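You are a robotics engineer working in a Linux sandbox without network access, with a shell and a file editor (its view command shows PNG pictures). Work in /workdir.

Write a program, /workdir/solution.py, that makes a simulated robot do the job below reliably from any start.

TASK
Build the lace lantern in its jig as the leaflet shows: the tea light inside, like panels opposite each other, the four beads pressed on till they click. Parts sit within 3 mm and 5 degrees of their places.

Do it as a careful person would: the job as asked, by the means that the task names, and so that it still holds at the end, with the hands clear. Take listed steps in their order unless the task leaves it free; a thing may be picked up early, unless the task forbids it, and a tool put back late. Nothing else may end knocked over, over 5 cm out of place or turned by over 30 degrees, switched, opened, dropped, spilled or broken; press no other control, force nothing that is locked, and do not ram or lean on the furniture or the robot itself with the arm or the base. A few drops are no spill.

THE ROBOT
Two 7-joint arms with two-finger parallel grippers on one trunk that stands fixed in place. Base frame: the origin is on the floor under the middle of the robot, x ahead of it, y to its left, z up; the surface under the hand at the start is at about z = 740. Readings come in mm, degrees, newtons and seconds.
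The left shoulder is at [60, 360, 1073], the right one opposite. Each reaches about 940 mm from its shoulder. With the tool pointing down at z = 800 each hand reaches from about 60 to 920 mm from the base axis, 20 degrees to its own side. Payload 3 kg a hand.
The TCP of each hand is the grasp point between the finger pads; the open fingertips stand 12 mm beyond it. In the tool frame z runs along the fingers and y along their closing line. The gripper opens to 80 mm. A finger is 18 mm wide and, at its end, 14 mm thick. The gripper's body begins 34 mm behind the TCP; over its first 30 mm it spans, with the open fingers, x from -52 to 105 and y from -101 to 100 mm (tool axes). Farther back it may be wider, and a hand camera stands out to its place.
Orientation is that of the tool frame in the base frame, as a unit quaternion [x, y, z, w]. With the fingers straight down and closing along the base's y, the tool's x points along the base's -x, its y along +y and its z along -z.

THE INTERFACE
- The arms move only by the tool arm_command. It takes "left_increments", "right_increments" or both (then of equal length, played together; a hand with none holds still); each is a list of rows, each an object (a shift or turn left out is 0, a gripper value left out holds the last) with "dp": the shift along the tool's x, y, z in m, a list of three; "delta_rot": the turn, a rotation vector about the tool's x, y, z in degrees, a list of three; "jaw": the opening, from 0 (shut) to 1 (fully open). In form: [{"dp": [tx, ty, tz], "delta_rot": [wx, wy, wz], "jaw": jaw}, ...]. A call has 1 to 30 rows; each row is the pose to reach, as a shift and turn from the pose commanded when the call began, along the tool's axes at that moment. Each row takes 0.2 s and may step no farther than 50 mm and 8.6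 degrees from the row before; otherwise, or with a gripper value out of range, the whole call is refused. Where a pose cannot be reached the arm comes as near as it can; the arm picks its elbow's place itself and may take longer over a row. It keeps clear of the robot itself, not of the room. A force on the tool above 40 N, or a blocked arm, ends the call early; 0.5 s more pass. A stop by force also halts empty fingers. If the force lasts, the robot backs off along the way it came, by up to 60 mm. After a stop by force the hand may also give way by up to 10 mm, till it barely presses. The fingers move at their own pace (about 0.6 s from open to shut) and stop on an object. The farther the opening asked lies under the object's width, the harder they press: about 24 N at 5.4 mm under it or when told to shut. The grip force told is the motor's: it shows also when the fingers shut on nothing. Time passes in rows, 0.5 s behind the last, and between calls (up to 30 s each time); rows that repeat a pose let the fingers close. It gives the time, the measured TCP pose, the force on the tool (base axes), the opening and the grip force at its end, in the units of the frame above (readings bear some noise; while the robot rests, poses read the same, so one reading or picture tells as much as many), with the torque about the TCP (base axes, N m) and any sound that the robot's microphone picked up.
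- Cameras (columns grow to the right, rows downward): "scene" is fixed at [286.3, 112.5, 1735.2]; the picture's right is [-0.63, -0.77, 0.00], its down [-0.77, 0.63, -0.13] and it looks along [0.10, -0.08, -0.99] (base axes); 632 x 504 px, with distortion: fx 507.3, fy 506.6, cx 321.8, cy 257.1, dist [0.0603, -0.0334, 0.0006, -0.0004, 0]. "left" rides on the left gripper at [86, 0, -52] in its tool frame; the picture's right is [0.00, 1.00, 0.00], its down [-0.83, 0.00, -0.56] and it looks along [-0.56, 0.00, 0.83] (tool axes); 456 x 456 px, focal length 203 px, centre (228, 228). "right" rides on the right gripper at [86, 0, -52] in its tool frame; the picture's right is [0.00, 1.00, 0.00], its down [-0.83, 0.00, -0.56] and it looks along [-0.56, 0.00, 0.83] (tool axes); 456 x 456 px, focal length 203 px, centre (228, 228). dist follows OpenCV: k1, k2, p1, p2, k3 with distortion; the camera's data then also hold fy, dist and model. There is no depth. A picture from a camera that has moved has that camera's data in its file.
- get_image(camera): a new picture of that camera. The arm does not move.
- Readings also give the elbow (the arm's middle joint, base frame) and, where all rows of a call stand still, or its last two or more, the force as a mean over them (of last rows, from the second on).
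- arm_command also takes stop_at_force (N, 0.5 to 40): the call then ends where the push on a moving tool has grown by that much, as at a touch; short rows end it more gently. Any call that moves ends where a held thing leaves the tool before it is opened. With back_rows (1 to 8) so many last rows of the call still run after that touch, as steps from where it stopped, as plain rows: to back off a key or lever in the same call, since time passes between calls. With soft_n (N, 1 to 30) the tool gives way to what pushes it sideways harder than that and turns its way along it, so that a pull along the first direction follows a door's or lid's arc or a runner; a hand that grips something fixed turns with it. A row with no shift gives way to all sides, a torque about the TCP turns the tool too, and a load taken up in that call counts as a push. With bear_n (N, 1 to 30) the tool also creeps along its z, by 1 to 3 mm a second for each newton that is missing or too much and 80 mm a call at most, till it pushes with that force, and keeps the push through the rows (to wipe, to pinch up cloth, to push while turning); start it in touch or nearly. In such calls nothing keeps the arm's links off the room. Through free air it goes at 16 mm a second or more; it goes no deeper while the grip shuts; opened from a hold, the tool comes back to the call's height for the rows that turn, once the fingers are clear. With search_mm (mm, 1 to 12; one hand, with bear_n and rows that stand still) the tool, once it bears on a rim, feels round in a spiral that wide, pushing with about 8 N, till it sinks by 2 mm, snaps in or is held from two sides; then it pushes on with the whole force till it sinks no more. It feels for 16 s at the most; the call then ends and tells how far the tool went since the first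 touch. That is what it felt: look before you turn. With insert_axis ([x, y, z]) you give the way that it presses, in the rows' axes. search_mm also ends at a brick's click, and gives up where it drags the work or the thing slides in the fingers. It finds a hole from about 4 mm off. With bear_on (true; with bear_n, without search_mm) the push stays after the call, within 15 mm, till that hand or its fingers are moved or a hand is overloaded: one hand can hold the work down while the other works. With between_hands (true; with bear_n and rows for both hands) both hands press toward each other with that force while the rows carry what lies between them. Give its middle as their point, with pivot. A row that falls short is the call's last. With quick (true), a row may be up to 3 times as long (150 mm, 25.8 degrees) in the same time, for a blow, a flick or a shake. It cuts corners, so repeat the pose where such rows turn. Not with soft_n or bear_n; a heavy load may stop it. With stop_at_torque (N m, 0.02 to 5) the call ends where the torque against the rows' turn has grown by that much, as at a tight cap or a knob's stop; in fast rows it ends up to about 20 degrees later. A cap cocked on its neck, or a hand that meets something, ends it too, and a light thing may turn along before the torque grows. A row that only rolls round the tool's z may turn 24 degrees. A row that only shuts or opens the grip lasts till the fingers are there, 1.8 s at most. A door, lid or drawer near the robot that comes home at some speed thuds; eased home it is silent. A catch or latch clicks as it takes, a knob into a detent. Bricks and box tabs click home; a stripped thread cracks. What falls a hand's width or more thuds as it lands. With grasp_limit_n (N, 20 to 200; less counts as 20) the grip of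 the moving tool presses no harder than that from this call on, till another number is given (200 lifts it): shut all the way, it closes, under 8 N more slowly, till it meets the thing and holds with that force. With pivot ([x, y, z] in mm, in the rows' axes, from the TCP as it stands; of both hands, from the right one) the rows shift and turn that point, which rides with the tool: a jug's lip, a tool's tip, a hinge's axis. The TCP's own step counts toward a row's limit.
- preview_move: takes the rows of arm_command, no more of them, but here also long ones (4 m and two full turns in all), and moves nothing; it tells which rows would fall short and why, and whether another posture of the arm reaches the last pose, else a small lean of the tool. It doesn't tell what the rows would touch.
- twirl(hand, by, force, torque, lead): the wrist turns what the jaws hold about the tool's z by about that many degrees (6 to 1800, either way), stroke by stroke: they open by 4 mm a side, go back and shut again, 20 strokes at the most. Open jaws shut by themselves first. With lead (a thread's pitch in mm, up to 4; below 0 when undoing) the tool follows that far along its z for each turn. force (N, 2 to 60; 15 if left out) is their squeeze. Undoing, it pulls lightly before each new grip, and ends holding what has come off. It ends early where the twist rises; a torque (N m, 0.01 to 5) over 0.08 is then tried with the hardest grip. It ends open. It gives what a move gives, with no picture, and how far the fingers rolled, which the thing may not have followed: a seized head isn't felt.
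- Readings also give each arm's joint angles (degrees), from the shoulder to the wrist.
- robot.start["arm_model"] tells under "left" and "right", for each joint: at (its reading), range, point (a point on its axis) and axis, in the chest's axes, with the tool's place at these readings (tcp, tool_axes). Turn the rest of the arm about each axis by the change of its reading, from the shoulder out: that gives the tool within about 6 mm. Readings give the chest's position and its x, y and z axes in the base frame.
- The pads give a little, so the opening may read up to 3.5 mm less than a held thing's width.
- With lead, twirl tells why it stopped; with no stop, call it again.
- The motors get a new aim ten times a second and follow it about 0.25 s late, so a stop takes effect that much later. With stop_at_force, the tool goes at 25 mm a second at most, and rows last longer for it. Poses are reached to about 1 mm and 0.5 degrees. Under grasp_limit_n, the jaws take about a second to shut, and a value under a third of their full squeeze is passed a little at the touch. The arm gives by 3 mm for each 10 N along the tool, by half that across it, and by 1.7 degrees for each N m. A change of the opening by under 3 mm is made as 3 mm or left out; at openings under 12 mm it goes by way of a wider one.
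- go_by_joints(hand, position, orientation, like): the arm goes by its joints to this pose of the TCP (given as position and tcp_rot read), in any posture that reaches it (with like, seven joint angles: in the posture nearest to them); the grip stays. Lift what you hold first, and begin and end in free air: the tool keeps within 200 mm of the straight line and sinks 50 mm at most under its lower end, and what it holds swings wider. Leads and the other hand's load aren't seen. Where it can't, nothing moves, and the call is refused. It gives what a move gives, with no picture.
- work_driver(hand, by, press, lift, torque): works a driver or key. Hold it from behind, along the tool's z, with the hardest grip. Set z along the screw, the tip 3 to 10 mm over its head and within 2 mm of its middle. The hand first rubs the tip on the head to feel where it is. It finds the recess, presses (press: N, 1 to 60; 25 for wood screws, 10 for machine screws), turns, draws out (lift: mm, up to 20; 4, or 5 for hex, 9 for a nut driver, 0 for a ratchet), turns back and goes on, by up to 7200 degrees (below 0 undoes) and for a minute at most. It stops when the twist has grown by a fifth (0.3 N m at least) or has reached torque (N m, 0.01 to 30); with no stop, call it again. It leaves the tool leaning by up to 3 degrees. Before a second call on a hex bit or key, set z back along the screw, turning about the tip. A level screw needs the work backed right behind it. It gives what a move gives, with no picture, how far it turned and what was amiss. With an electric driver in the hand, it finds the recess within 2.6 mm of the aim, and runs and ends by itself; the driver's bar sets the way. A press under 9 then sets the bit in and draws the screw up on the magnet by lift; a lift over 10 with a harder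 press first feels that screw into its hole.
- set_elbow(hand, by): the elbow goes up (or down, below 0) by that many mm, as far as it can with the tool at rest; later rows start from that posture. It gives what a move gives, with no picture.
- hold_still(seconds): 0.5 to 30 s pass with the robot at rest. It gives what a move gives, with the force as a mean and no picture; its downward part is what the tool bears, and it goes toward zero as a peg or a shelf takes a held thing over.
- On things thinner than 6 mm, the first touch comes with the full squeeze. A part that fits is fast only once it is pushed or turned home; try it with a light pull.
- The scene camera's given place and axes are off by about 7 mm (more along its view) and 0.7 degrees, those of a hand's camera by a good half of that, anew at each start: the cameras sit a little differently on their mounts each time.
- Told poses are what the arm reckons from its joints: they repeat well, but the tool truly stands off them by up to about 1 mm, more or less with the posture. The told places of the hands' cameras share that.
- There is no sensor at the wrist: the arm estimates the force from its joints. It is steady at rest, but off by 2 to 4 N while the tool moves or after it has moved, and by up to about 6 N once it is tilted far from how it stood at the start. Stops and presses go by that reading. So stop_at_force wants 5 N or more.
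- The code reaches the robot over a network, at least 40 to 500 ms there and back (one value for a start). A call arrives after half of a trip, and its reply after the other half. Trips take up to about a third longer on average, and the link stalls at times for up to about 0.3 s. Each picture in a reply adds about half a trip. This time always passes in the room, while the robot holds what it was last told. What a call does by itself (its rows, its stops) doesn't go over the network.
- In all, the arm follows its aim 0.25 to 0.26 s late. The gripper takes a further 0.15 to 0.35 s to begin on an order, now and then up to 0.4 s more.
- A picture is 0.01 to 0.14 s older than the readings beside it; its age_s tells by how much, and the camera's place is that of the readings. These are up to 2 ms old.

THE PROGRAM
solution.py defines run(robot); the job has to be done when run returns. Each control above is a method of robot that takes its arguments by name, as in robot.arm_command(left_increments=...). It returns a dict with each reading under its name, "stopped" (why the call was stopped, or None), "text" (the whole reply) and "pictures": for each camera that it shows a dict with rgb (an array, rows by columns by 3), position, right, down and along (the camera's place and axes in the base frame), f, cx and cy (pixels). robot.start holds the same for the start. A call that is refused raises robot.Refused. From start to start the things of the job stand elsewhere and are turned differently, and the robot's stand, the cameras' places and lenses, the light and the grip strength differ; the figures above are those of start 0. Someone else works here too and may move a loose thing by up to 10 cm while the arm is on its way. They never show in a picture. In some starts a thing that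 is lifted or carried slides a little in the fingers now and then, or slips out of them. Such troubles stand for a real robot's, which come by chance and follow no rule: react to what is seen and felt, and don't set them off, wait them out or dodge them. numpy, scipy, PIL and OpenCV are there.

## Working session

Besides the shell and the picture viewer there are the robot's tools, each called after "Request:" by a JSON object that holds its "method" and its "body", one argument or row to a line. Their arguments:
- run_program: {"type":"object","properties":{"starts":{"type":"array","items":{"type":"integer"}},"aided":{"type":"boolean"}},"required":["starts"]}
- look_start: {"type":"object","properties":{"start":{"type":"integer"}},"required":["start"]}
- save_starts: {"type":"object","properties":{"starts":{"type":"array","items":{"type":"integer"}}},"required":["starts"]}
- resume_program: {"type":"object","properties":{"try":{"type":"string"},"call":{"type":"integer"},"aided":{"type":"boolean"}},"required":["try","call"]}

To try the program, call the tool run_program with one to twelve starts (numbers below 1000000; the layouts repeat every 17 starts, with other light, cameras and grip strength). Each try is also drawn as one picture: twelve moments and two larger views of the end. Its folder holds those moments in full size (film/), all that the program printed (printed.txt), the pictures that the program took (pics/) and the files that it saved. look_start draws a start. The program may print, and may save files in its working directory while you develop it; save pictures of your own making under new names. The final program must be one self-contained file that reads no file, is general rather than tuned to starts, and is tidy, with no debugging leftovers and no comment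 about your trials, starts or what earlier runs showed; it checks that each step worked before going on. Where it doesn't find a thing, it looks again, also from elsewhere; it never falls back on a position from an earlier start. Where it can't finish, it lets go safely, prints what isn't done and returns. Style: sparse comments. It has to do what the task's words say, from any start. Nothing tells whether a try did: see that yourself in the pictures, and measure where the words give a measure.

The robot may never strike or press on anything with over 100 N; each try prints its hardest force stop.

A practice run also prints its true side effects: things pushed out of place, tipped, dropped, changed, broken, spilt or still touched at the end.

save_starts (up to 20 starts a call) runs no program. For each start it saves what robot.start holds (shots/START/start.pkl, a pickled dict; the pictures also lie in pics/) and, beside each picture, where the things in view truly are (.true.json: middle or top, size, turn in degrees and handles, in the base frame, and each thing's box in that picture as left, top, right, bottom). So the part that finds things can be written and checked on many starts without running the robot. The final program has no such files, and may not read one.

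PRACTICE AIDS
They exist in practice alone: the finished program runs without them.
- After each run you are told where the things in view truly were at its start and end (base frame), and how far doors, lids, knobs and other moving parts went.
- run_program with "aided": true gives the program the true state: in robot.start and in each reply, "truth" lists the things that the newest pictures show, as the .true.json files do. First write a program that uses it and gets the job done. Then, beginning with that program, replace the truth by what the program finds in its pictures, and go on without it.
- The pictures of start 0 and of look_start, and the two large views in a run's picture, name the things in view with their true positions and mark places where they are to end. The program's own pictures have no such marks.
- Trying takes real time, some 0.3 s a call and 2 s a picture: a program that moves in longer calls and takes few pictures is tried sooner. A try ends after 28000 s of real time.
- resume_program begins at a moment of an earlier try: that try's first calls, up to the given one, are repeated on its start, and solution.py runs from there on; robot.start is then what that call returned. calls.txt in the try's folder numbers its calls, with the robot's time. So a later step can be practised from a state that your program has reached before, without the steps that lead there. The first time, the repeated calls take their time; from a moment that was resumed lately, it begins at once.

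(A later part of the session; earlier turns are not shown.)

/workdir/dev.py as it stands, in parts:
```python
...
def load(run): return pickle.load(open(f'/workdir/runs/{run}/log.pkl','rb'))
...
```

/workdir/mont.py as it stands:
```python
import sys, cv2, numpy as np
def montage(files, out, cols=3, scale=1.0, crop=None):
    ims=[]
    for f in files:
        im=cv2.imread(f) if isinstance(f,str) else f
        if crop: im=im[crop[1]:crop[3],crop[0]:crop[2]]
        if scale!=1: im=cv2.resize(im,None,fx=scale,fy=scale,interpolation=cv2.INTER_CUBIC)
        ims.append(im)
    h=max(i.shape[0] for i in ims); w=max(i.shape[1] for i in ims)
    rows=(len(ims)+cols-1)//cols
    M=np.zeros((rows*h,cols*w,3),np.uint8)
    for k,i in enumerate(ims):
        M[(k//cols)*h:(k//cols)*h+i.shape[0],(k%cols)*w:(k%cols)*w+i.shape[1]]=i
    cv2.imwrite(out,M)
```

```bash
cd /workdir && cat src/f_job.py
```

```text
# The job

CAMERA = np.array([[0, -0.829, -0.559, 86], [1, 0, 0, 0], [0, -0.559, 0.829, -52], [0, 0, 0, 1]])


def camera_on(target, distance, yaw, lean):
    """The tool pose from which the camera sees the target clear of the fingers."""
    pose = tool_pose((0, 0, 0), yaw, lean)
    return at(*(target - placed(pose, CAMERA[:3, 3] + distance * np.array([-0.375, 0, 0.927])))) @ pose


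class Job:
    def __init__(self, robot):
        self.robot, self.readings = robot, dict(robot.start)
        self.arms = [Arm(robot, self.readings, 'left', 1), Arm(robot, self.readings, 'right', -1)]
        self.table = Table()
        self.upset, self.unfound = False, set()

    def other(self, arm):
        return self.arms[arm is self.arms[0]]

    def look(self, arm):
        picture = self.robot.get_image(camera=arm.name)['pictures'][arm.name]
        return View(picture, arm, [(each, each.told @ hand_boxes(each.opening)) for each in self.arms])

    # Moving

    def route(self, arm, end, opening):
        """The lowest poses over the tool and over the end between which the arm can swing by its joints."""
        start, idle = arm.pose, self.other(arm)
        obstacles = np.r_[self.table.obstacles(arm.load), idle.bodies(idle.joints[None], idle.opening)[0]]
        heights = min(start[2, 3], end[2, 3]) + np.arange(0, 340, 20)
        ups, overs = (raised(pose, np.maximum(heights - pose[2, 3], 0)) for pose in (start, end))
        firsts = np.where(heights[:, None] > start[2, 3], arm.postures(ups), arm.joints)
        for up, over, first, last in zip(ups, overs, firsts, arm.postures(overs)):
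            if np.isfinite(first + last).all():
                sweep = np.linspace(first, last, 12 + int(np.abs(first - last).max() / 4))
                if clearance(arm.bodies(sweep, opening), obstacles).min() > 15:
                    return up, over, last
        raise Setback('there is no clear way')

    def move(self, arm, end, opening=80):
        """Straight up, across by the joints and straight down; an empty hand takes the opening on the way."""
        opening = arm.opening if arm.load else opening
        if apart(end, arm.pose) < 3 and abs(opening - arm.opening) < 4:
            return
        up, over, joints = self.route(arm, end, max(opening, arm.opening))
        if apart(up, arm.pose) > 3:
            arm.go(up, step=30)
        arm.swing(over, joints)
        if not arm.load and abs(opening - arm.opening) > 3:
            arm.set_jaw(opening)
        if apart(end, arm.pose) > 3:
            arm.go(end, step=30)

    def step_aside(self, arm):
        self.move(arm, tool_pose((-40, 330 * arm.side, 320), -20 * arm.side))

    def travel(self, arm, end, opening=80):
        self.step_aside(self.other(arm))
        self.move(arm, end, opening)

    def watch(self, holder, end):
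        """Brings the idle hand to where it sees best how the part sits between the other hand's pads."""
        arm, part, tool = self.other(holder), holder.load, holder.pose
        part.pose = tool @ holder.grip
        target = 0.7 * placed(part.pose, part.shape.middle * 0.5) + 0.3 * placed(end @ holder.grip, part.shape.middle * 0.5)
        poses = np.array([camera_on(target, distance, -yaw * arm.side, lean) for yaw in range(-15, 136, 15)
                          for distance, lean in ((240, 45), (270, 30), (290, 48), (320, 32), (380, 25))])
        poses = poses[np.isfinite(arm.strain(poses))]
        busy = holder.bodies(np.linspace(holder.joints, np.nan_to_num(holder.postures(end[None])[0]), 3), 50)
        obstacles = np.r_[self.table.obstacles(part), busy.reshape(-1, 4, 4)]
        poses, merits = poses[clearance(arm.bodies(arm.postures(poses)), obstacles, 30.0) > 25], []
        for pose in poses:
            camera = Camera(pose @ CAMERA, np.r_[tool @ hand_boxes(holder.opening), pose @ hand_boxes(80)])
            points, _, _, length, gradient = camera.edges(part.shape, part.pose, self.table.things(part))
            slopes = jacobian(tool, points, gradient)[:, [0, 2, 4]]
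            merits.append(np.linalg.slogdet(slopes.T * length @ slopes + np.eye(3))[1])
        for k in np.argsort(merits - arm.strain(poses) / 10)[::-1][:8]:
            with contextlib.suppress(Setback):
                self.move(arm, poses[k])
                log('watch', merits[k], max(merits), untwist(poses[k] @ CAMERA)[:3], arm.joints.round())  #dbg
                if holder.reaches(end):
                    return
        self.step_aside(arm)

    # Looking round

    def tour(self, arm, stops):
        """Pictures from those of the poses that the arm gets to."""
        views = []
        for pose in stops:
            with contextlib.suppress(Setback):
                self.travel(arm, pose)
                views.append(self.look(arm))
        if len(views) < len(stops): log('tour', len(views), len(stops))  #dbg
        return views

    def views_of(self, target, distance):
        """Pictures of a place from several sides, from no nearer than the distance."""
        arm, obstacles, stops = self.arms[int(target[1] < 0)], self.table.obstacles(), []
        things = self.table.things()
        things = things[clearance(things[:, None], (at(*target) @ column(1, -1, 1))[None]) > 3]
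        for yaw in (55, -5, -65, -125):
            poses = np.array([camera_on(target, distance + more, yaw * arm.side, lean)
                              for more in (0, 40, 80, 130) for lean in (10, -10, 25)])
            poses = poses[np.isfinite(arm.strain(poses)) & (clearance(poses[:, None] @ hand_boxes(80), obstacles, 25.0) > 20)]
            eyes = (poses @ CAMERA)[:, :3, 3]
            stops += [pose for pose, eye in zip(poses, eyes) if first_hit(eye, (target - eye)[None], things)[0] > 1][:1]
        if len(stops) < 2:
            stops += [camera_on(target, 330, yaw * arm.side, -15) for yaw in (0, -90)]
        return self.tour(arm, stops)

    def find_base(self):
        for x, y in ((540, 200), (470, 140), (620, 260)):
            views = []
            for arm in self.arms:
                pose = inv(arm.kit) @ tool_pose((x, y * arm.side, 1120), 0, -20)
                arm.go(at(z=(pose - arm.pose)[2, 3]) @ arm.pose)
                arm.swing(pose, arm.postures(pose[None])[0])
                views.append(self.look(arm))
            for score, pose in search(BASE, [at(z=-MAT_Z)], views, NOTHING, around((0, 0), 250), self.table.mat):
                log('base', score, untwist(pose))  #dbg
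                if score > 0.25:
                    pose = misfit(BASE, np.eye(4), at(*pose[:2, 3], 0, untwist(pose)[5]))[0]
                    for arm in self.arms:
                        arm.kit = arm.kit @ pose
                    return views
        raise Setback('the base is not to be seen')

    def prepare(self):
        """Finds the base, calibrates each hand's camera on it and surveys the table."""
        self.table = Table()
        views = self.find_base()
        unknown = [box(-250, 150, -400, 400, MAT_Z, 115), box(150, 400, -400, 400, MAT_Z, 60), box(240, 400, -400, 400, 60, 240)]
        self.table.fixtures += unknown
        for arm in self.arms:
            stops = [tool_pose((30, y * arm.side, 230), 0, -20) for y in (230, 90)]
            stops += [camera_on(np.zeros(3), 240, yaw * arm.side, lean) for yaw, lean in ((65, -5), (0, 20), (-70, -5))]
            stops += [camera_on(80 * UP, 300, -50 * arm.side, 30)]
            views += self.tour(arm, stops)
            calibrate(arm, [view for view in views if view.arm is arm])
            log('cal', arm.name, untwist(arm.kit), untwist(arm.mount), [norm(v.own_error[:3, 3]).round(2) for v in views if v.arm is arm])  #dbg
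        del self.table.fixtures[-len(unknown):]
        self.table.survey(views)
        keep('survey', self, views)  #dbg
        return True

    def confirm(self, part, fallen):
        """Close looks at a doubtful part; tells whether it is there."""
        views = self.views_of(part.middle, 110 + 2.5 * part.shape.radius)
        self.table.forget(part)
        found = self.table.spot(part.name, views, around(part.middle, 15 + part.shape.radius), fallen=fallen)
        keep('confirm', self, views, part=part, pose=(found or [part])[0].pose)  #dbg
        if found and found[0].score > (FAINT if part.name == 'bead' else 0.25):
            found[0].sure = True
            self.table.parts += found
            return True
        self.table.ghosts.append(part)
        return False

    def hunt(self, name):
        """Looks for a missing part round the place where it was lost, then all over the table."""
        last = self.table.lost_at.get(name, np.zeros(3))
        places = sorted(grid([-120, 80], [-270, -90, 90, 270]), key=lambda place: norm(place - last[:2]))
        for x, y in [np.clip(last[:2], (-160, -330), (100, 330))] + places:
            views = self.views_of(np.array([x, y, 10]), 260)
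            keep('hunt', self, views)  #dbg
            for part in self.table.spot(name, views, around((x, y), 140), 2, fallen=True):
                self.table.parts.append(part)
                if self.confirm(part, True):
                    return True
        self.table.ghosts.clear()
        return False

    def take_stock(self):
        """Makes sure of doubtful parts and looks for missing ones, since they may lie in the way."""
        for part in [part for part in self.table.parts if not part.sure]:
            self.confirm(part, part.pose[2, 2] < 0.99 and part.name != 'bead')
        for name, kind in KINDS.items():
            while name not in self.unfound and sum(part.name == name for part in self.table.parts) < kind.count:
                if not self.hunt(name):
                    self.unfound.add(name)

    def lantern_views(self):
        """A picture from each hand, tied to the base."""
        views = [self.look(arm) for arm in self.arms]
        for view in views:
            anchor(view, self.table.things(self.table.base))
        return views

    # Taking a part

    def take(self, plan):
        """Looks at the part once more from just above, and grips it."""
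        arm, part, kind, table = plan.arm, plan.part, KINDS[plan.part.name], self.table
        log('plan', part.name, arm.name, plan.cost, plan.opening, part.middle, 'grip', untwist(inv(part.pose) @ plan.grasp)[:3], 'lean', np.degrees(np.arccos(-0.9999999 * np.array([plan.grasp[2, 2], (plan.goal @ inv(part.pose) @ plan.grasp)[2, 2]]))))  #dbg
        arm.mishaps.append(plan.grasp)
        self.travel(arm, at(z=40) @ plan.grasp, plan.opening)
        views = [self.look(arm)]
        score, pose = table.follow(part, views, 1.5)
        rest = at(*-part.pose[:2, 3], -ground(part.middle, table.mat)) @ part.pose
        nearby = search(part.shape, [rest], views, table.things(part), around(part.middle, 40 + part.shape.radius), table.mat)
        log('hover', part.score, score, untwist(pose @ inv(part.pose) @ at(*part.middle)) - np.r_[part.middle, 0, 0, 0], 'nearby', *[(s, (p - part.pose)[:3, 3]) for s, p in nearby])  #dbg
        keep('hover', self, views, part=part, pose=pose)  #dbg
        if score < 0.4 * min(part.score, 0.6) or any(other > score + 0.15 and misfit(part.shape, there, pose)[1] > 4 for other, there in nearby):
            table.forget(part)
            raise Setback('it is no longer where it was')
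        shift = placed(pose, part.shape.middle) - part.middle
        pose = at(*np.clip(shift[:2], -4, 4)) @ part.pose if part.shape.round or pose[2, 2] < 0.99 else pose
        grasp, part.pose = pose @ inv(part.pose) @ plan.grasp, pose
        arm.go(at(z=40) @ grasp)
        part.sure = False
        if arm.play(arm.path(grasp, step=6), stop_at_force=8) and arm.pose[2, 3] > grasp[2, 3] + 2:
            raise Setback('the hand met something on the way down')
        arm.settle(np.zeros(3), grasp[:3, 3], 1.0, 1.0)
        arm.set_jaw(0)
        log('grip', arm.opening, untwist(inv(grasp) @ arm.pose))  #dbg
        if not max(kind.width - 4, 0.5) < arm.opening < kind.width + (2.5 if pose[2, 2] > 0.5 else 6):
            arm.set_jaw(plan.opening)
            raise Setback('the fingers did not get it')
        arm.grip = inv(arm.pose) @ pose
        arm.grip[1, 3] = (inv(grasp) @ pose)[1, 3]
        arm.load, arm.origin, part.sure = part, pose, True
        arm.mishaps.pop()

    def carry(self, arm, pose):
        """Takes the held part to a pose."""
        arm.lift(16, 8)
        self.travel(arm, pose @ inv(arm.grip))

    def release(self, arm, opening):
        arm.load.pose = arm.pose @ arm.grip
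        arm.set_jaw(opening)
        arm.lift(45)

    def put_down(self, arm, pose):
        """Sets the held part down outside the lantern."""
        part = arm.load
        self.carry(arm, at(z=40) @ pose)
        arm.lower(44, 6)
        if part.name == 'post' and (arm.pose @ arm.grip - pose)[2, 3] > 6:
            arm.feel_in()
        self.release(arm, KINDS[part.name].opening)
        part.sure = False

    def move_into_the_open(self, part, seat):
        """Tells whether the hand could get at the part."""
        plan = plan_into_the_open(self.arms, self.table, part, seat)
        log('into the open', part.name, part.middle, plan and plan.cost)  #dbg
        if plan:
            self.take(plan)
            self.put_down(plan.arm, plan.goal)
        return bool(plan)

    def nudge(self, part):
        """Pushes a part out of a corner where the fingers cannot close on it; tells whether there was a way."""
        plan = plan_nudge(self.arms, self.table, part)
        part.sure = False
        if plan:
            arm, opening, start, end = plan
            log('nudge', part.name, part.middle, arm.name, opening, untwist(start), end[:3, 3])  #dbg
            arm.mishaps.append(start)
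            self.travel(arm, at(z=40) @ start, opening)
            if arm.play(arm.path(start, step=6), stop_at_force=8) or arm.play(arm.path(end, step=3), stop_at_force=8):
                raise Setback('the hand met something')
            part.pose = at(*(1 - 5 / apart(start, end)) * (end - start)[:3, 3]) @ part.pose
            arm.go(at(*3 * unit((start - end)[:3, 3])) @ end)
            arm.lift(45)
        return bool(plan)

    def clear_the_way(self):
        """Moves what the lantern would hem in, as soon as the hand can get at it."""
        self.take_stock()
        for name in TOPPING:
            seat = dict(STEPS)[name]
            for part in self.table.loose(name):
                if part.hemmed is None:
                    part.hemmed = hemmed_in(self.arms, self.table, part, seat)
                if part.hemmed and self.move_into_the_open(part, seat):
                    return False
        return True

    # Setting it in

    def measure(self, arm):
        part, tool = arm.load, arm.pose
        part.pose = tool @ arm.grip
        views = self.lantern_views()
        part.pose = self.table.held_pose(part, tool, views)
        keep('measure', self, views, part=part, pose=part.pose, tool=tool, grip=arm.grip)  #dbg
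        arm.grip = inv(tool) @ part.pose
        return views

    def start_panel(self, arm, goal, side):
        """One lower corner into its groove, then the other, so that the panel's length need not fit at once."""
        def tool(x, z, tilt):
            return goal @ at(side * (37.5 + x), 0, POST_TOP + z, 0, side * tilt) @ at(-side * 37.5) @ inv(arm.grip)
        start, corner = tool(-1.2, 2.5, 3.5), placed(arm.grip, [side * 15, 0, 0])
        arm.go(at(z=2) @ start, start)
        arm.settle(corner, placed(start, corner), 0.4, 1.0)
        stops = [tool(-1.2, -2, 3.5), tool(1, -2.5, 3.5), tool(1, -8, 3.5), tool(0, -14, 0)]
        return not arm.play(arm.path(*stops, step=1.6, turn=0.9), stop_at_force=5)

    def insert(self, arm, goal, attempt):
        """Lowers the held part into its seat; tells whether it went all the way."""
        name, depth = arm.load.name, KINDS[arm.load.name].depth

        def height():
            return (arm.pose @ arm.grip)[2, 3] - goal[2, 3]
        arm.snapped = False
        if 'panel' in name:
            if not self.start_panel(arm, goal, np.sign(goal[:3, 0] @ arm.pose[:3, 0]) * (-1) ** attempt):
                log('no start', height())  #dbg
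                return False
            arm.lower(height() - 5, 10, 4)
            arm.lower(min(height(), 8) + 4, 7)
        else:
            arm.go(at(z=depth + 3) @ goal @ inv(arm.grip))
            arm.settle(arm.grip[:3, 3], goal[:3, 3] + (depth + 3) * UP, 0.4, 1.0)
            arm.lower(height() + 5, 6)
        log('height', height())  #dbg
        if name == 'post' and height() > 6:
            arm.feel_in()
            log('searched', height(), untwist(inv(goal) @ arm.pose @ arm.grip))  #dbg
        if name == 'bead':
            for force in (20, 30):
                if height() < 5 and not arm.snapped:
                    arm.lower(0.4 * force + 2, force)
                    log('pressed', height(), arm.snapped)  #dbg
            return height() < 3
        return height() < min(depth / 2, 4)

    def set_in(self, arm, seat):
        """Carries the held part over its seat, measures it there and sets it in."""
        part, kind = arm.load, KINDS[arm.load.name]
        self.carry(arm, at(z=kind.depth + 32) @ seat)
        self.watch(arm, seat @ inv(arm.grip))
        for attempt in range(6):
            self.measure(arm)
            seat = misfit(part.shape, part.pose, seat)[0]
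            arm.go(at(z=kind.depth + 7) @ seat @ inv(arm.grip))
            goal = self.table.goal(part, seat, self.measure(arm))
            aside = 0.45 * min(attempt, 3) * (attempt > 1) * np.array([np.cos(2.4 * attempt), np.sin(2.4 * attempt)])
            if self.insert(arm, at(*aside) @ goal, attempt):
                return
            arm.lift(seat[2, 3] + kind.depth + 20 - (arm.pose @ arm.grip)[2, 3], 10)
        raise Setback('it would not go in')

    def press_bead(self, arm, seat):
        """Pushes a bead that sits on its pin home with the fingertips."""
        tip = tool_pose(seat[:3, 3] + 36 * UP, -40 * arm.side)
        self.travel(arm, at(z=20) @ tip, 0)
        arm.go(tip, step=8)
        for force in (20, 32):
            if not arm.snapped:
                arm.lower(0.4 * force + 5, force)
        arm.lift(45)

    def fit_part(self, name, seat):
        """One try at a step; tells whether it is done."""
        table, kind = self.table, KINDS[name]
        self.unfound.discard(name)
        self.take_stock()
        if not table.loose(name):
            raise Setback('it is not to be found')
        plan = min((best_plan(self.arms, part, part.pose, seat, table.obstacles(part)) for part in table.loose(name)),
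                   key=lambda plan: plan.cost)
        arm, part = plan.arm, plan.part
        if plan.cost > (8 if name == 'bead' else 15) and self.move_into_the_open(part, seat):
            return False
        if np.isinf(plan.cost):
            if any(self.nudge(part) for part in table.loose(name)):
                return False
            raise Setback('the hand cannot get at it')
        self.take(plan)
        arm.mishaps.append(plan.goal @ inv(arm.grip))
        self.set_in(arm, plan.goal)
        arm.mishaps.pop()
        self.release(arm, kind.opening)
        part.seat = plan.goal
        if name == 'bead' and not arm.snapped:
            self.press_bead(arm, seat)
        views = self.lantern_views()
        score = table.check(part, views)
        log('placed', score)  #dbg
        keep('placed', self, views, part=part, pose=part.pose)  #dbg
        if score < 0.1:
            table.forget(part)
            raise Setback('it is not seen in its place')
        return True

    def recover(self):
        """Puts back what is still held, and lifts the hands."""
        for arm in self.arms:
            if arm.load and arm.dropped:
                arm.load.pose = arm.pose @ arm.grip
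                self.table.forget(arm.load)
                self.table.ghosts.clear()
                arm.load = None
            if arm.load:
                self.put_down(arm, arm.origin)
            elif arm.pose[2, 3] < 150:
                arm.lift(50)
        self.upset = False

    def persist(self, title, step, *arguments):
        """Tries a step until it is done; tells whether it is."""
        log('==', title, self.readings['time_s'])  #dbg
        for _ in range(10):
            try:
                if self.upset:
                    self.recover()
                if step(*arguments):
                    return True
            except Setback as setback:
                log('SETBACK', title, setback)  #dbg
                print(f'{title}: {setback}')
                self.upset = True
        return False

    def withdraw(self):
        for arm in self.arms:
            self.step_aside(arm)
        return True

    def build(self):
        steps = list(STEPS)
        if self.persist('survey', self.prepare):
            for name, seat in STEPS:
                if name not in TOPPING and name != 'tea light':
                    self.persist('making room', self.clear_the_way)
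                if not self.persist(name, self.fit_part, name, seat):
                    break
                del steps[0]
        self.persist('clearing the hands', self.withdraw)
        print('Not done: ' + ', '.join(name for name, _ in steps) if steps else 'The lantern is built.')


def run(robot):
    Job(robot).build()
```

```bash
cd /workdir && cat dev.py ed.py calls.py; ls; ls runs | tail -30
```

```text
import os
os.environ.update(OMP_NUM_THREADS="1",OPENBLAS_NUM_THREADS="1")
import sys, types, pickle, glob, time, numpy as np, cv2
from mont import montage
np.set_printoptions(precision=2,suppress=True,linewidth=220)
def source(): return ''.join(open(f).read() for f in sorted(glob.glob('/workdir/src/*.py')))
S=types.ModuleType('S'); open('/workdir/built.py','w').write(source()); exec(compile(source(),'/workdir/built.py','exec'),S.__dict__)
def load(run): return pickle.load(open(f'/workdir/runs/{run}/log.pkl','rb'))
def draw(view,items,scale=3,crop=None,boxes=None,gain=1.0,label=None,rot=True):
    im=cv2.resize(np.clip(view.rgb[...,::-1]*gain,0,255).astype(np.uint8),None,fx=scale,fy=scale,interpolation=cv2.INTER_CUBIC)
    allp=[]
    for shape,T in items:
        P,g,off,w=S.edge_matches(view,shape,T,np.zeros((0,4,4)) if boxes is None else boxes,1.5)
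        uv=view.pixels(view.local(P)).T; allp.append(view.pixels(view.local(S.placed(T,shape.points))).T)
        for q,o,ww in zip(uv,off,w):
            cv2.circle(im,tuple(np.round(((q+.5)*scale-.5)*16).astype(int)),16,(0,255,0) if abs(o)<.6 and ww>.05 else (0,0,255),-1,cv2.LINE_AA,4)
    if crop:
        a=allp[0]; c=((a.min(0)+a.max(0))/2*scale).astype(int); c=np.clip(c,crop//2,im.shape[0]-crop//2)
        im=im[c[1]-crop//2:c[1]+crop//2,c[0]-crop//2:c[0]+crop//2]
    im=cv2.rotate(im,cv2.ROTATE_180) if rot else im.copy()
    if label: cv2.putText(im,label,(4,14),0,0.45,(0,255,255),1)
    return im
class A:
    def __init__(s,n): s.name=n; s.kit=S.at(550,0,766); s.mount=np.eye(4); s.offset=np.zeros(3); s.told=np.eye(4); s.birch=np.array([0.03,-0.09])
def oldview(entry,arms):
    tag,h,pic,st=entry; hands=[]
    for n,a in arms.items():
        T=S.at(*st[n+'_position']); T[:3,:3]=S.Rotation.from_quat(st[n+'_tcp_rot']).as_matrix()
        hands.append((a,T@S.hand_boxes(st[n+'_gripper_width'])))
    v=S.View(pic,arms[h],hands); v.tag=tag; v.st=st
    v.tool=S.at(*st[h+'_position']); v.tool[:3,:3]=S.Rotation.from_quat(st[h+'_tcp_rot']).as_matrix()
    v.lever=v.told[:3,3]-v.tool[:3,3]
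    return v
NONE=np.zeros((0,4,4))

KIND={'post':'post','pink lace':'pink panel','teal lace':'teal panel','tea light':'tea light','frame':'frame','roof':'roof','bead':'bead'}
def truth_parts(tr,B):
    out=[]
    for t in tr:
        k=[v for n,v in KIND.items() if n in t['name']]
        if not k: continue
        k=k[0]; c=np.array(t['centre'])-B; z=t['foot_top_z'][0]-B[2]+(12 if k=='post' else 0)
        out.append((k,S.at(c[0],c[1],z,t['yaw'])))
    return out
def setup(n):
    L=load(f'011_start{n}'); B,d=pickle.load(open('/workdir/cal11.pkl','rb'))[n]; arms={h:A(h) for h in d}
    for h in d: arms[h].__dict__.update(d[h])
    V=[oldview(l,arms) for l in L]
    for v in V[:14]: S.anchor(v,NONE)
    tr={}
    for l in L[:14]:
        for t in l[3]['truth']: tr[(t['name'],tuple(t['centre']))]=t
    return B,arms,V,truth_parts(tr.values(),B)
def arms0():
    arms={h:A(h) for h in('left','right')}
    arms['right'].kit=S.at(503.6,-15.2,766.4,-.35); arms['right'].mount=S.twist([3.3,2.1,-6.9,-.28,0,-.28])
    arms['left'].kit=S.at(502.5,-13.5,765.3,-.23); arms['left'].mount=S.twist([1.4,1.45,5.14,.18,-.03,.35])
    return arms
S.log=lambda *a: None; S.keep=lambda *a,**k: None
class Run:
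    def __init__(s,run):
        s.dir=glob.glob(f'/workdir/runs/{run}')[0]; d=pickle.load(open(s.dir+'/log.pkl','rb')); s.kept,s.calls=d['kept'],d['calls']
        fs=sorted((f for f in glob.glob(s.dir+'/pics/*.png') if not f.split('/')[-1].startswith('000')),key=lambda f:int(f.split('/')[-1].split('_')[0]))
        ns=[k+1 for k,c in enumerate(s.calls) if c[2]['pictures']]; assert len(ns)==len(fs),(len(ns),len(fs)); s.files=dict(zip(ns,fs))
    def pic(s,number,cam):
        p=dict(s.calls[number-1][2]['pictures'][cam]); p['rgb']=cv2.imread(s.files[number])[...,::-1]; p['number']=number; return p
    def scene(s,k):
        e=s.kept[k] if isinstance(k,(int,np.integer)) else k
        job=S.Job.__new__(S.Job); job.readings=pickle.load(open('/workdir/shots/0/start.pkl','rb'))
        for c in s.calls[:e['call']]:
            if c[0]!='get_image' and c[0]!='preview_move': job.readings.update(c[2])
        job.arms=[S.Arm(None,job.readings,n,a['side']) for n,a in e['arms'].items()]
        for a in job.arms: a.__dict__.update(e['arms'][a.name])
        arms={a.name:a for a in job.arms}; views=[]
        for v in e['views']:
            w=S.View(s.pic(v['number'],v['arm']),arms[v['arm']],[(arms[n],h) for n,h in v['hands']]); w.locate(S.untwist(v['own_error'])); views.append(w)
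        t=job.table=S.Table(); t.parts=[S.Part(*p) for p in e['parts']]; t.base=t.parts[0]; t.fixtures=list(e['fixtures']); t.mat=e['mat']
        return e,job,views,(t.parts[e['part']] if e['part'] is not None else None)
    def at(s,call): return min(range(len(s.kept)),key=lambda k:abs(s.kept[k]['call']-call))
    def show(s,calls,out='/workdir/v/a.png',scale=2.5,crop=450,cols=4,gain=1.3):
        ims=[]
        for c in calls:
            e,job,views,part=s.scene(s.at(c))
            for v in views:
                items=[(S.SHAPES[e['name']],e['pose'])]
                ims.append(draw(v,items,scale,crop,job.table.things(part),gain,f"{e['call']} {e['tag']} {v.arm.name}"))
        montage(ims,out,cols)
def wire(view,boxes,scale=3,centre=None,crop=500,gain=1.1,col=(0,255,0)):
    im=cv2.resize(np.clip(view.rgb[...,::-1]*gain,0,255).astype(np.uint8),None,fx=scale,fy=scale,interpolation=cv2.INTER_CUBIC)
    C=S.grid([-1,1],[-1,1],[-1,1]); px=lambda P:(view.pixels(view.local(P)).T+.5)*scale-.5
    for b in boxes:
        W=S.placed(b,C); q=px(W); z=S.placed(np.linalg.inv(view.pose),W)[:,2]
        for i in range(8):
            for j in range(i):
                if abs(C[i]-C[j]).sum()==2 and min(z[i],z[j])>10: cv2.line(im,tuple((q[i]*16).astype(int)),tuple((q[j]*16).astype(int)),col,1,cv2.LINE_AA,4)
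    if centre is not None:
        c=np.clip(px(np.array([centre]))[0].astype(int),crop//2,im.shape[0]-crop//2); im=im[c[1]-crop//2:c[1]+crop//2,c[0]-crop//2:c[0]+crop//2]
    return cv2.rotate(im,cv2.ROTATE_180)
def truth_job(n):
    import json
    tr={}
    for f in glob.glob(f'/workdir/shots/{n}/pics/*.true.json'):
        d=json.load(open(f)); d=d if isinstance(d,list) else d.get('things',d.get('truth'))
        for t in d: tr[(t['name'],tuple(t['centre']))]=t
    tr=list(tr.values()); B=np.array([t['centre'] for t in tr if 'frame' in t['name']][0],float)+[110,-230,0]; B[2]=766
    class Rb: start=pickle.load(open(f'/workdir/shots/{n}/start.pkl','rb'))
    J=S.Job(Rb); J.leaf=(172,0); T=J.table; T.mat=S.box(-191,111,-352,352,-26,-18)
    for a in J.arms: a.kit=S.at(*B)
    for t in tr:
        c=np.array(t['centre'])-B
        if 'leaflet' in t['name']:
            yaw=t['yaw']+90; x=c[0]+np.tan(np.radians(yaw))*c[1]-np.tan(np.radians(30))*(c[2]+26)/np.cos(np.radians(yaw))
            J.leaf=x-LEAF,yaw
    T.fixtures.append(S.at(J.leaf[0],0,-26,J.leaf[1],30)@S.box(0,60,-330,330,-40,305))
    for k,Q in truth_parts(tr,B):
        if k=='bead' and Q[2,3]<-26.6: Q=S.at(Q[0,3],Q[1,3],-18,{6:153,10:0}.get(n,0),90)@S.at(z=-9.8)
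        if k in('bead','roof','tea light','frame'): T.parts.append(S.Part(k,Q))
    T.parts+=[S.Part('post',S.at(x,y,-4)) for x in (0,60) for y in (130,190)]+[S.Part(k+' panel',S.at(x,-160,-18,90)) for k,x in (('teal',-81),('pink',-29),('teal',23),('pink',75))]
    T.note_holders(); return J
LEAF=27
def sub(f,a,b,n=1):
    f='/workdir/src/'+[x for x in __import__('os').listdir('/workdir/src') if x.startswith(f)][0]
    s=open(f).read(); assert s.count(a)==n,(f,a,s.count(a)); open(f,'w').write(s.replace(a,b))
def between(f,a,b,new):
    f='/workdir/src/'+[x for x in __import__('os').listdir('/workdir/src') if x.startswith(f)][0]
    s=open(f).read(); i=s.index(a); j=s.index(b,i+1) if b else len(s); open(f,'w').write(s[:i]+new+s[j:])
import sys,pickle,numpy as np,glob
np.set_printoptions(precision=0,suppress=True,linewidth=200)
C=pickle.load(open(glob.glob(f'/workdir/runs/{sys.argv[1]}/log.pkl')[0],'rb'))['calls']
for k in range(int(sys.argv[2])-1,int(sys.argv[3])):
    n,kw,r=C[k]
    if n=='get_image': print(k+1,'pic',kw['camera']); continue
    if n=='preview_move': print(k+1,'preview',r['text'][:150]); continue
    hs=[h for h in('left','right') if k==0 or any(np.abs(np.array(r[h+key])-[c for c in C[:k] if h+key in c[2]][-1][2][h+key]).max()>.3 for key in('_position','_gripper_width'))]
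    t=[l for l in r['text'].split('\n') if ':' not in l[:26] or l.startswith(('stopped','heard'))]
    print(k+1,n[:6],{a:b for a,b in kw.items() if a in('stop_at_force','search_mm')} or '',*[f"{h[0]} {np.array(r[h+'_position'])} j{np.array(r[h+'_joint angles'])} w{r[h+'_gripper_width']} F{np.array(r[h+'_contact_force'])}" for h in hs],' '.join(t)[:int(sys.argv[4]) if len(sys.argv)>4 else 200])
build.py
built.py
cal0.py
cal11.pkl
calls.py
dev.py
ed.py
lib0.py
mont.py
o1.txt
o2.txt
old_collect.py
pics
runs
shim.py
shots
solution.py
src
src_v1
src_v2
src_v3
start0
t1.py
t10.py
t11.py
t12.py
t13.py
t14.py
t15.py
t16.py
t17.py
t2.py
t3.py
t4.py
t5.py
t6.py
t7.py
t8.py
t9.py
t_cal.py
t_col.py
t_shape.py
v
vl.py
x1.py
009_start0
010_start0
011_start1
011_start10
011_start11
011_start12
011_start2
011_start3
011_start4
011_start5
011_start6
011_start7
011_start8
011_start9
012_start0
013_start0
014_start0
015_start0
016_start0
018_start0
019_start1
019_start10
019_start15
019_start2
019_start3
019_start4
019_start5
019_start6
019_start7
019_start8
```

```bash
cd /workdir && cp -r src src_v4 && ls runs/019_start7 runs/019_start7/film start0/pics shots | head -80; cat runs/019_start5/out.txt | cut -c1-200 | head -60
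```

```text
runs/019_start7:
calls.txt
film
film.png
log.pkl
out.txt
pics
printed.txt
prof.out
solution.py

runs/019_start7/film:
00_0s.png
01_37s.png
02_98s.png
03_163s.png
04_232s.png
05_327s.png
06_468s.png
07_655s.png
08_924s.png
09_1089s.png
10_1292s.png
11_1487s.png

shots:
0
1
10
11
12
13
14
15
16
2
3
4
5
6
7
8
9

start0/pics:
000_left.json
000_left.png
000_right.json
000_right.png
000_scene.json
000_scene.png
0 == survey 0.00
6 base 0.46 [-98.77 -54.83 -0.01 0.47 0.09 0.24]
19 cal left [455.05 -64.81 765.62 -0. -0. 0.15] [-3.75 -0.66 -5.6 -0.15 -0.34 0.02] [0.19, 0.23, 0.09, 0.07, 0.22, 0.11, 0.19]
34 cal right [454.36 -64.72 766.2 0. -0. 0.1 ] [-1.11 0.33 1.66 -0.5 0.02 -0.11] [0.17, 0.21, 0.17, 0.04, 0.05, 0.06, 0.23]
34 spot post [0.47, [ 60.1 129.35 -3.98 0.03 -0.35 86.92]] [0.47, [ 0.09 129.87 -4.06 0.17 -0.22 -0.1 ]] [0.46, [ 0.33 189.58 -4.1 0.09 -0.17 -2.34]] [0.44, [ 60.32 189.6 -4.1 0.04 -0.18 -3.06]]
34 spot teal panel [0.47, [ 23.39 -160.26 -17.94 -0.37 0.05 90.41]] [0.47, [ -81.8 -159.68 -17.89 0.62 0.24 89.64]]
34 spot pink panel [0.54, [ 73.95 -159.63 -18.18 0.44 0.37 90.22]] [0.51, [ -28.29 -160.23 -17.84 -0.36 -0.14 90.17]]
34 spot roof [0.61, [ -39.21 -314.2 -17.83 -0.08 0.04 34.82]]
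34 spot frame [0.78, [-109.64 229.56 -10.15 0.24 -0.14 -0.1 ]]
34 spot tea light [0.74, [-96.7 20.02 -17.78 0.04 -0.02 0. ]]
34 spot bead [0.76, [ 65.08 -236.67 -18.02 -0.03 0. 0. ]] [0.75, [-10.8 -84.92 -17.99 0.05 0.02 -0. ]] [0.69, [-125.8 -207.76 -18.02 -0.02 -0.02 -0. ]] [0.31, [ -44.38 -354.61 -17.87 4.74 89.91 -4.74]
34 == tea light 51.00
42 spot bead [0.17, [ -56.36 -376.33 -17.88 -92.5 50.71 92.46]]
42 plan tea light right 3.21 56 [-96.72 19.99 1.34] grip [ 0. 0. 19.] lean [0.09 0.03]
47 hover 0.74 0.59 [-0.34 0.12 -0.09 -0.1 -0.03 -0. ] nearby [0.60, [-0.32 0.11 -0.08]]
50 grip 36.30 [ 0.38 0.13 0.24 0.22 -0.29 0.16]
56 watch 6.36 6.36 [-136.39 236.01 129.49] [ 34. -11. 9. 158. 138. 20. -149.]
59 held 0.22 [-0.87 -0.3 -0.31 -0.02 0.08 -0. ] 0.21 [-1.31 -0.3 0. -0.02 0.26 0. ]
62 held 0.27 [ 0.17 -0.15 0.13 0.08 0.24 0. ] 0.27 [ 0.24 -0.19 0.53 0.11 -1.4 0. ]
64 height -0.47
68 check tea light 0.30 [-0.33 0.27 -0.46 0.23 0.17 -0. ]
68 placed 0.30
68 == making room 127.90
68 into the open bead [-10.79 -84.93 -8.24] None
68 into the open bead [ -61.6 -368.12 -17.88] 6.59
68 plan bead right 6.59 34 [ -61.6 -368.12 -17.88] grip [-7.59 2.62 2.55] lean [ 9.97 10. ]
75 hover 0.17 0.13 [ 2.24 5.34 0. 0. -0. -1.64] nearby [0.39, [ 32.06 -45.66 0.02]]
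75 SETBACK making room it is no longer where it was
85 spot bead [0.12, [ -60.52 -365.83 -26. 0. -0.01 -0. ]] [0.11, [ -40.49 -393.82 -17.87 -73.51 66.46 73.51]]
93 spot bead [0.16, [-262.16 -232.9 -17.87 3.65 89.95 -3.65]] [0.13, [ -59.99 -366.22 -26. 0. -0.01 0. ]]
101 tour 1 2
101 spot bead [0.11, [-224.78 -263.1 -17.87 -105.4 36.26 105.4 ]]
109 spot bead [0.17, [ -26.63 -359.05 -17.87 -124.37 6.2 124.34]] [0.15, [ 99.13 -134.15 112.24 -4.69 75.62 0.82]]
117 spot bead [0.26, [ -23.92 -351.56 104.66 78.21 42.64 -118.48]]
117 into the open bead [-10.79 -84.93 -8.24] None
117 into the open roof [ -39.17 -314.01 5.58] 16.22
117 plan roof left 16.22 34 [ -39.17 -314.01 5.58] grip [ 0. 0.35 48.61] lean [30.14 30. ]
119 SETBACK making room there is no clear way
119 into the open bead [-10.79 -84.93 -8.24] None
119 into the open roof [ -39.17 -314.01 5.58] 19.22
119 plan roof left 19.22 34 [ -39.17 -314.01 5.58] grip [ 0. 0.35 48.61] lean [30.14 30. ]
119 SETBACK making room there is no clear way
119 into the open bead [-10.79 -84.93 -8.24] None
119 into the open roof [ -39.17 -314.01 5.58] 22.22
119 plan roof left 22.22 34 [ -39.17 -314.01 5.58] grip [ 0. 0.35 48.61] lean [30.14 30. ]
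119 SETBACK making room there is no clear way
119 into the open bead [-10.79 -84.93 -8.24] None
119 into the open roof [ -39.17 -314.01 5.58] 25.22
119 plan roof left 25.22 34 [ -39.17 -314.01 5.58] grip [ 0. 0.35 48.61] lean [30.14 30. ]
119 SETBACK making room there is no clear way
119 into the open bead [-10.79 -84.93 -8.24] None
119 into the open roof [ -39.17 -314.01 5.58] 28.22
119 plan roof left 28.22 34 [ -39.17 -314.01 5.58] grip [ 0. 0.35 48.61] lean [30.14 30. ]
119 SETBACK making room there is no clear way
119 into the open bead [-10.79 -84.93 -8.24] None
119 into the open roof [ -39.17 -314.01 5.58] 31.22
119 plan roof left 31.22 34 [ -39.17 -314.01 5.58] grip [ 0. 0.35 48.61] lean [30.14 30. ]
119 SETBACK making room there is no clear way
119 into the open bead [-10.79 -84.93 -8.24] None
119 into the open roof [ -39.17 -314.01 5.58] 34.22
```

View /workdir/start0/pics/000_scene.png

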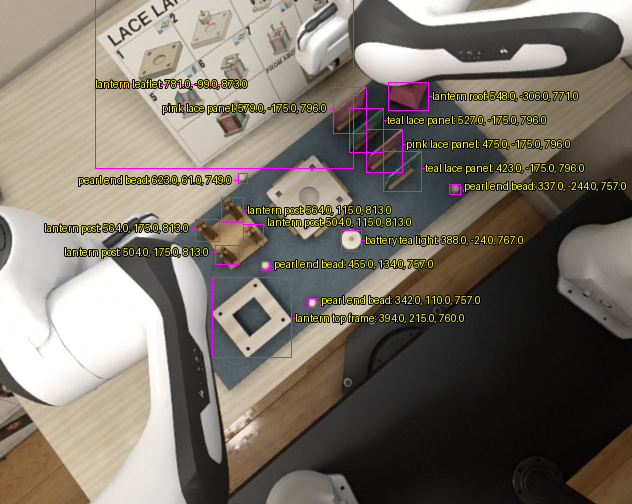

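```bash
cd /workdir && cat > t20.py <<'E'
from dev import *
import json
for n in range(17):
    tr={}
    for f in glob.glob(f'/workdir/shots/{n}/pics/*.true.json'):
        d=json.load(open(f)); d=d if isinstance(d,list) else d.get('things',d.get('truth'))
        for t in d: tr[(t['name'],tuple(t['centre']))]=t
    tr=list(tr.values()); B=np.array([t['centre'] for t in tr if 'frame' in t['name']][0],float)+[110,-230,0]; B[2]=766
    st=pickle.load(open(f'/workdir/shots/{n}/start.pkl','rb'))
    print(n,'B',B[:2].round(),'chest',np.round(st['chest position']),*[f"{t['name'].split()[-1]}{tuple((np.array(t['centre'])-B).round().astype(int).tolist())}" for t in tr if not any(k in t['name'] for k in('post','panel','frame'))])
E
python3 t20.py; python3 - <<'E'
import pickle,numpy as np
st=pickle.load(open('/workdir/shots/0/start.pkl','rb'))
print(st['arm_model']); print(st['pictures']['scene'].keys()); print({k:v for k,v in st['pictures']['scene'].items() if k!='rgb'})
E
```

```text
0 B [504. -15.] chest [   0.    0. 1073.] light(-116, -9, 1) roof(44, -291, 5) bead(119, 76, -17) bead(-49, 149, -9) bead(-162, 125, -9) bead(-167, -229, -9) leaflet(277, -84, 107)
1 B [504. -15.] chest [  -0.   -0. 1073.] light(-131, 40, 1) roof(-41, -310, 5) bead(103, 52, -9) bead(30, -224, -9) bead(-199, -244, -17) bead(-137, -63, -9) base(0, 0, -9)
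2 B [604.  35.] chest [   0.    0. 1073.] light(-129, 97, 1) roof(-129, -286, 5) bead(85, -24, -9) bead(-165, -214, -9) bead(-84, -79, -9) bead(-182, -105, -9) base(0, 0, -9)
3 B [554.  35.] chest [   0.    0. 1073.] light(-50, 98, 1) roof(-7, -296, 5) bead(-186, -206, -9) bead(-110, -72, -9) bead(-199, -63, -17) bead(-157, -323, -9) base(0, 0, -9)
4 B [504.  35.] chest [  -0.   -0. 1073.] light(-95, 124, 1) roof(44, -293, 5) bead(91, -66, -9) bead(-165, -173, -9) bead(-74, -95, -9) bead(-4, -128, -9) base(0, 0, -9)
5 B [454. -65.] chest [   0.   -0. 1073.] light(-97, 20, 1) roof(-39, -314, 5) bead(65, -237, -9) bead(99, 146, -9) bead(-11, -85, -9) bead(-126, -208, -9) leaflet(273, 18, 107)
6 B [554.  35.] chest [  -0.    0. 1073.] light(-117, 111, 1) roof(-74, -296, 5) bead(81, -260, -9) bead(165, 57, -18) bead(-199, -33, -17) bead(-12, -89, -9) leaflet(276, 26, 107)
7 B [454. -15.] chest [   0.    0. 1073.] light(-96, 106, 1) roof(28, -282, 5) bead(-189, -56, -9) bead(-175, 25, -9) bead(-164, 82, -9) bead(98, -242, -9) leaflet(267, -5, 107)
8 B [454.  35.] chest [   0.    0. 1073.] light(-81, 108, 1) roof(13, -301, 5) bead(-151, -295, -9) bead(-145, 56, -9) bead(-6, -160, -9) bead(-75, -94, -9) leaflet(286, -15, 107)
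9 B [454. -15.] chest [  -0.    0. 1073.] light(-107, -6, 1) roof(-98, -312, 5) bead(-179, -240, -9) bead(-118, -173, -9) bead(-172, 74, -9) bead(103, -114, -9) base(0, 0, -9)
10 B [454. -15.] chest [   0.   -0. 1073.] light(-108, 63, 1) roof(-82, -330, 5) bead(108, 171, -9) bead(126, -175, -18) bead(69, -273, -9) bead(-88, -221, -9) leaflet(276, -93, 107)
11 B [554. -15.] chest [  -0.    0. 1073.] light(-130, 36, 1) roof(-24, -319, 5) bead(-37, 151, -9) bead(-188, 99, -9) bead(-165, -164, -9) bead(107, -218, -9) base(0, 0, -9)
12 B [504.  85.] chest [   0.   -0. 1073.] light(-105, 66, 1) roof(-50, -273, 5) bead(82, -252, -9) bead(-86, -92, -9) bead(-199, 110, -17) bead(-173, 24, -9) base(0, 0, -9)
13 B [654. -15.] chest [  -0.   -0. 1073.] light(-130, 70, 1) roof(55, -291, 5) bead(-183, -118, -9) bead(102, -18, -9) bead(90, -71, -9) bead(-4, -184, -9) base(0, 0, -9)
14 B [504. -15.] chest [   0.    0. 1073.] light(-91, 114, 1) roof(13, -332, 5) bead(-199, 211, -17) bead(90, -80, -9) bead(-157, 147, -9) bead(-122, -120, -9) leaflet(287, 12, 107)
15 B [504.  85.] chest [   0.   -0. 1073.] light(-132, 12, 1) roof(-99, -318, 5) bead(-6, -122, -9) bead(162, -125, -18) bead(83, -1, -9) bead(164, -44, -18) base(0, 0, -9)
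16 B [504.  35.] chest [   0.    0. 1073.] light(-130, 70, 1) roof(-89, -340, 5) bead(-3, -110, -9) bead(73, -227, -9) bead(-182, -7, -9) bead(-172, -83, -9) leaflet(266, -26, 107)
{'left': {'at': [3.68, -14.02, 4.94, 137.23, 1.44, 56.74, 7.71], 'range': [[-164.0, 164.0], [-99.0, 99.0], [-164.0, 164.0], [6.0, 174.0], [-164.0, 164.0], [-33.0, 179.0], [-209.0, 119.0]], 'point': [[60.0, 360.0, 0.0], [60.0, 360.0, 0.0], [-16.4, 364.9, 306.6], [62.7, 352.7, 326.5], [425.5, 301.7, 185.0], [425.5, 301.7, 185.0], [512.7, 289.9, 78.0]], 'axis': [[0.0, 0.0, -1.0], [0.0641, 0.9979, 0.0], [0.2418, -0.0155, -0.9702], [0.1472, 0.9889, 0.0209], [-0.8288, 0.1118, 0.5482], [0.1336, 0.991, -0.0001], [-0.0002, 0.0001, 1.0]], 'slides': [False, False, False, False, False, False, False], 'tcp': [512.8, 289.9, -22.0], 'tool_axes': [[-1.0, -0.0005, -0.0002], [-0.0005, 1.0, -0.0001], [0.0002, -0.0001, -1.0]]}, 'right': {'at': [13.36, 3.78, 5.21, 121.57, -0.42, 54.71, 18.77], 'range': [[-164.0, 164.0], [-99.0, 99.0], [-164.0, 164.0], [6.0, 174.0], [-164.0, 164.0], [-33.0, 179.0], [-209.0, 119.0]], 'point': [[60.0, -360.0, 0.0], [60.0, -360.0, 0.0], [80.3, -355.2, 315.3], [158.3, -329.0, 309.9], [500.2, -213.2, 155.1], [500.2, -213.2, 155.1], [583.5, -184.9, 48.0]], 'axis': [[0.0, 0.0, 1.0], [-0.231, 0.973, 0.0], [0.0642, 0.0152, 0.9978], [-0.3182, 0.948, 0.006], [0.7723, 0.2629, -0.5784], [-0.3222, 0.9467, 0.0], [-0.0007, -0.0002, -1.0]], 'slides': [False, False, False, False, False, False, False], 'tcp': [583.4, -184.9, -52.0], 'tool_axes': [[-1.0, -0.0005, 0.0007], [-0.0005, 1.0, -0.0002], [-0.0007, -0.0002, -1.0]]}}
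dict_keys(['position', 'right', 'down', 'along', 'f', 'cx', 'cy', 'fy', 'dist', 'model', 'age_s', 'rgb'])
{'position': array([ 286.3,  112.5, 1735.2]), 'right': array([-0.6331, -0.7741,  0.    ]), 'down': array([-0.7672,  0.6275, -0.1327]), 'along': array([ 0.1028, -0.084 , -0.9912]), 'f': 507.3, 'cx': 321.8, 'cy': 257.1, 'fy': 506.6, 'dist': array([ 0.0603, -0.0334,  0.0006, -0.0004,  0.    ]), 'model': 'radial', 'age_s': 0.116}
```

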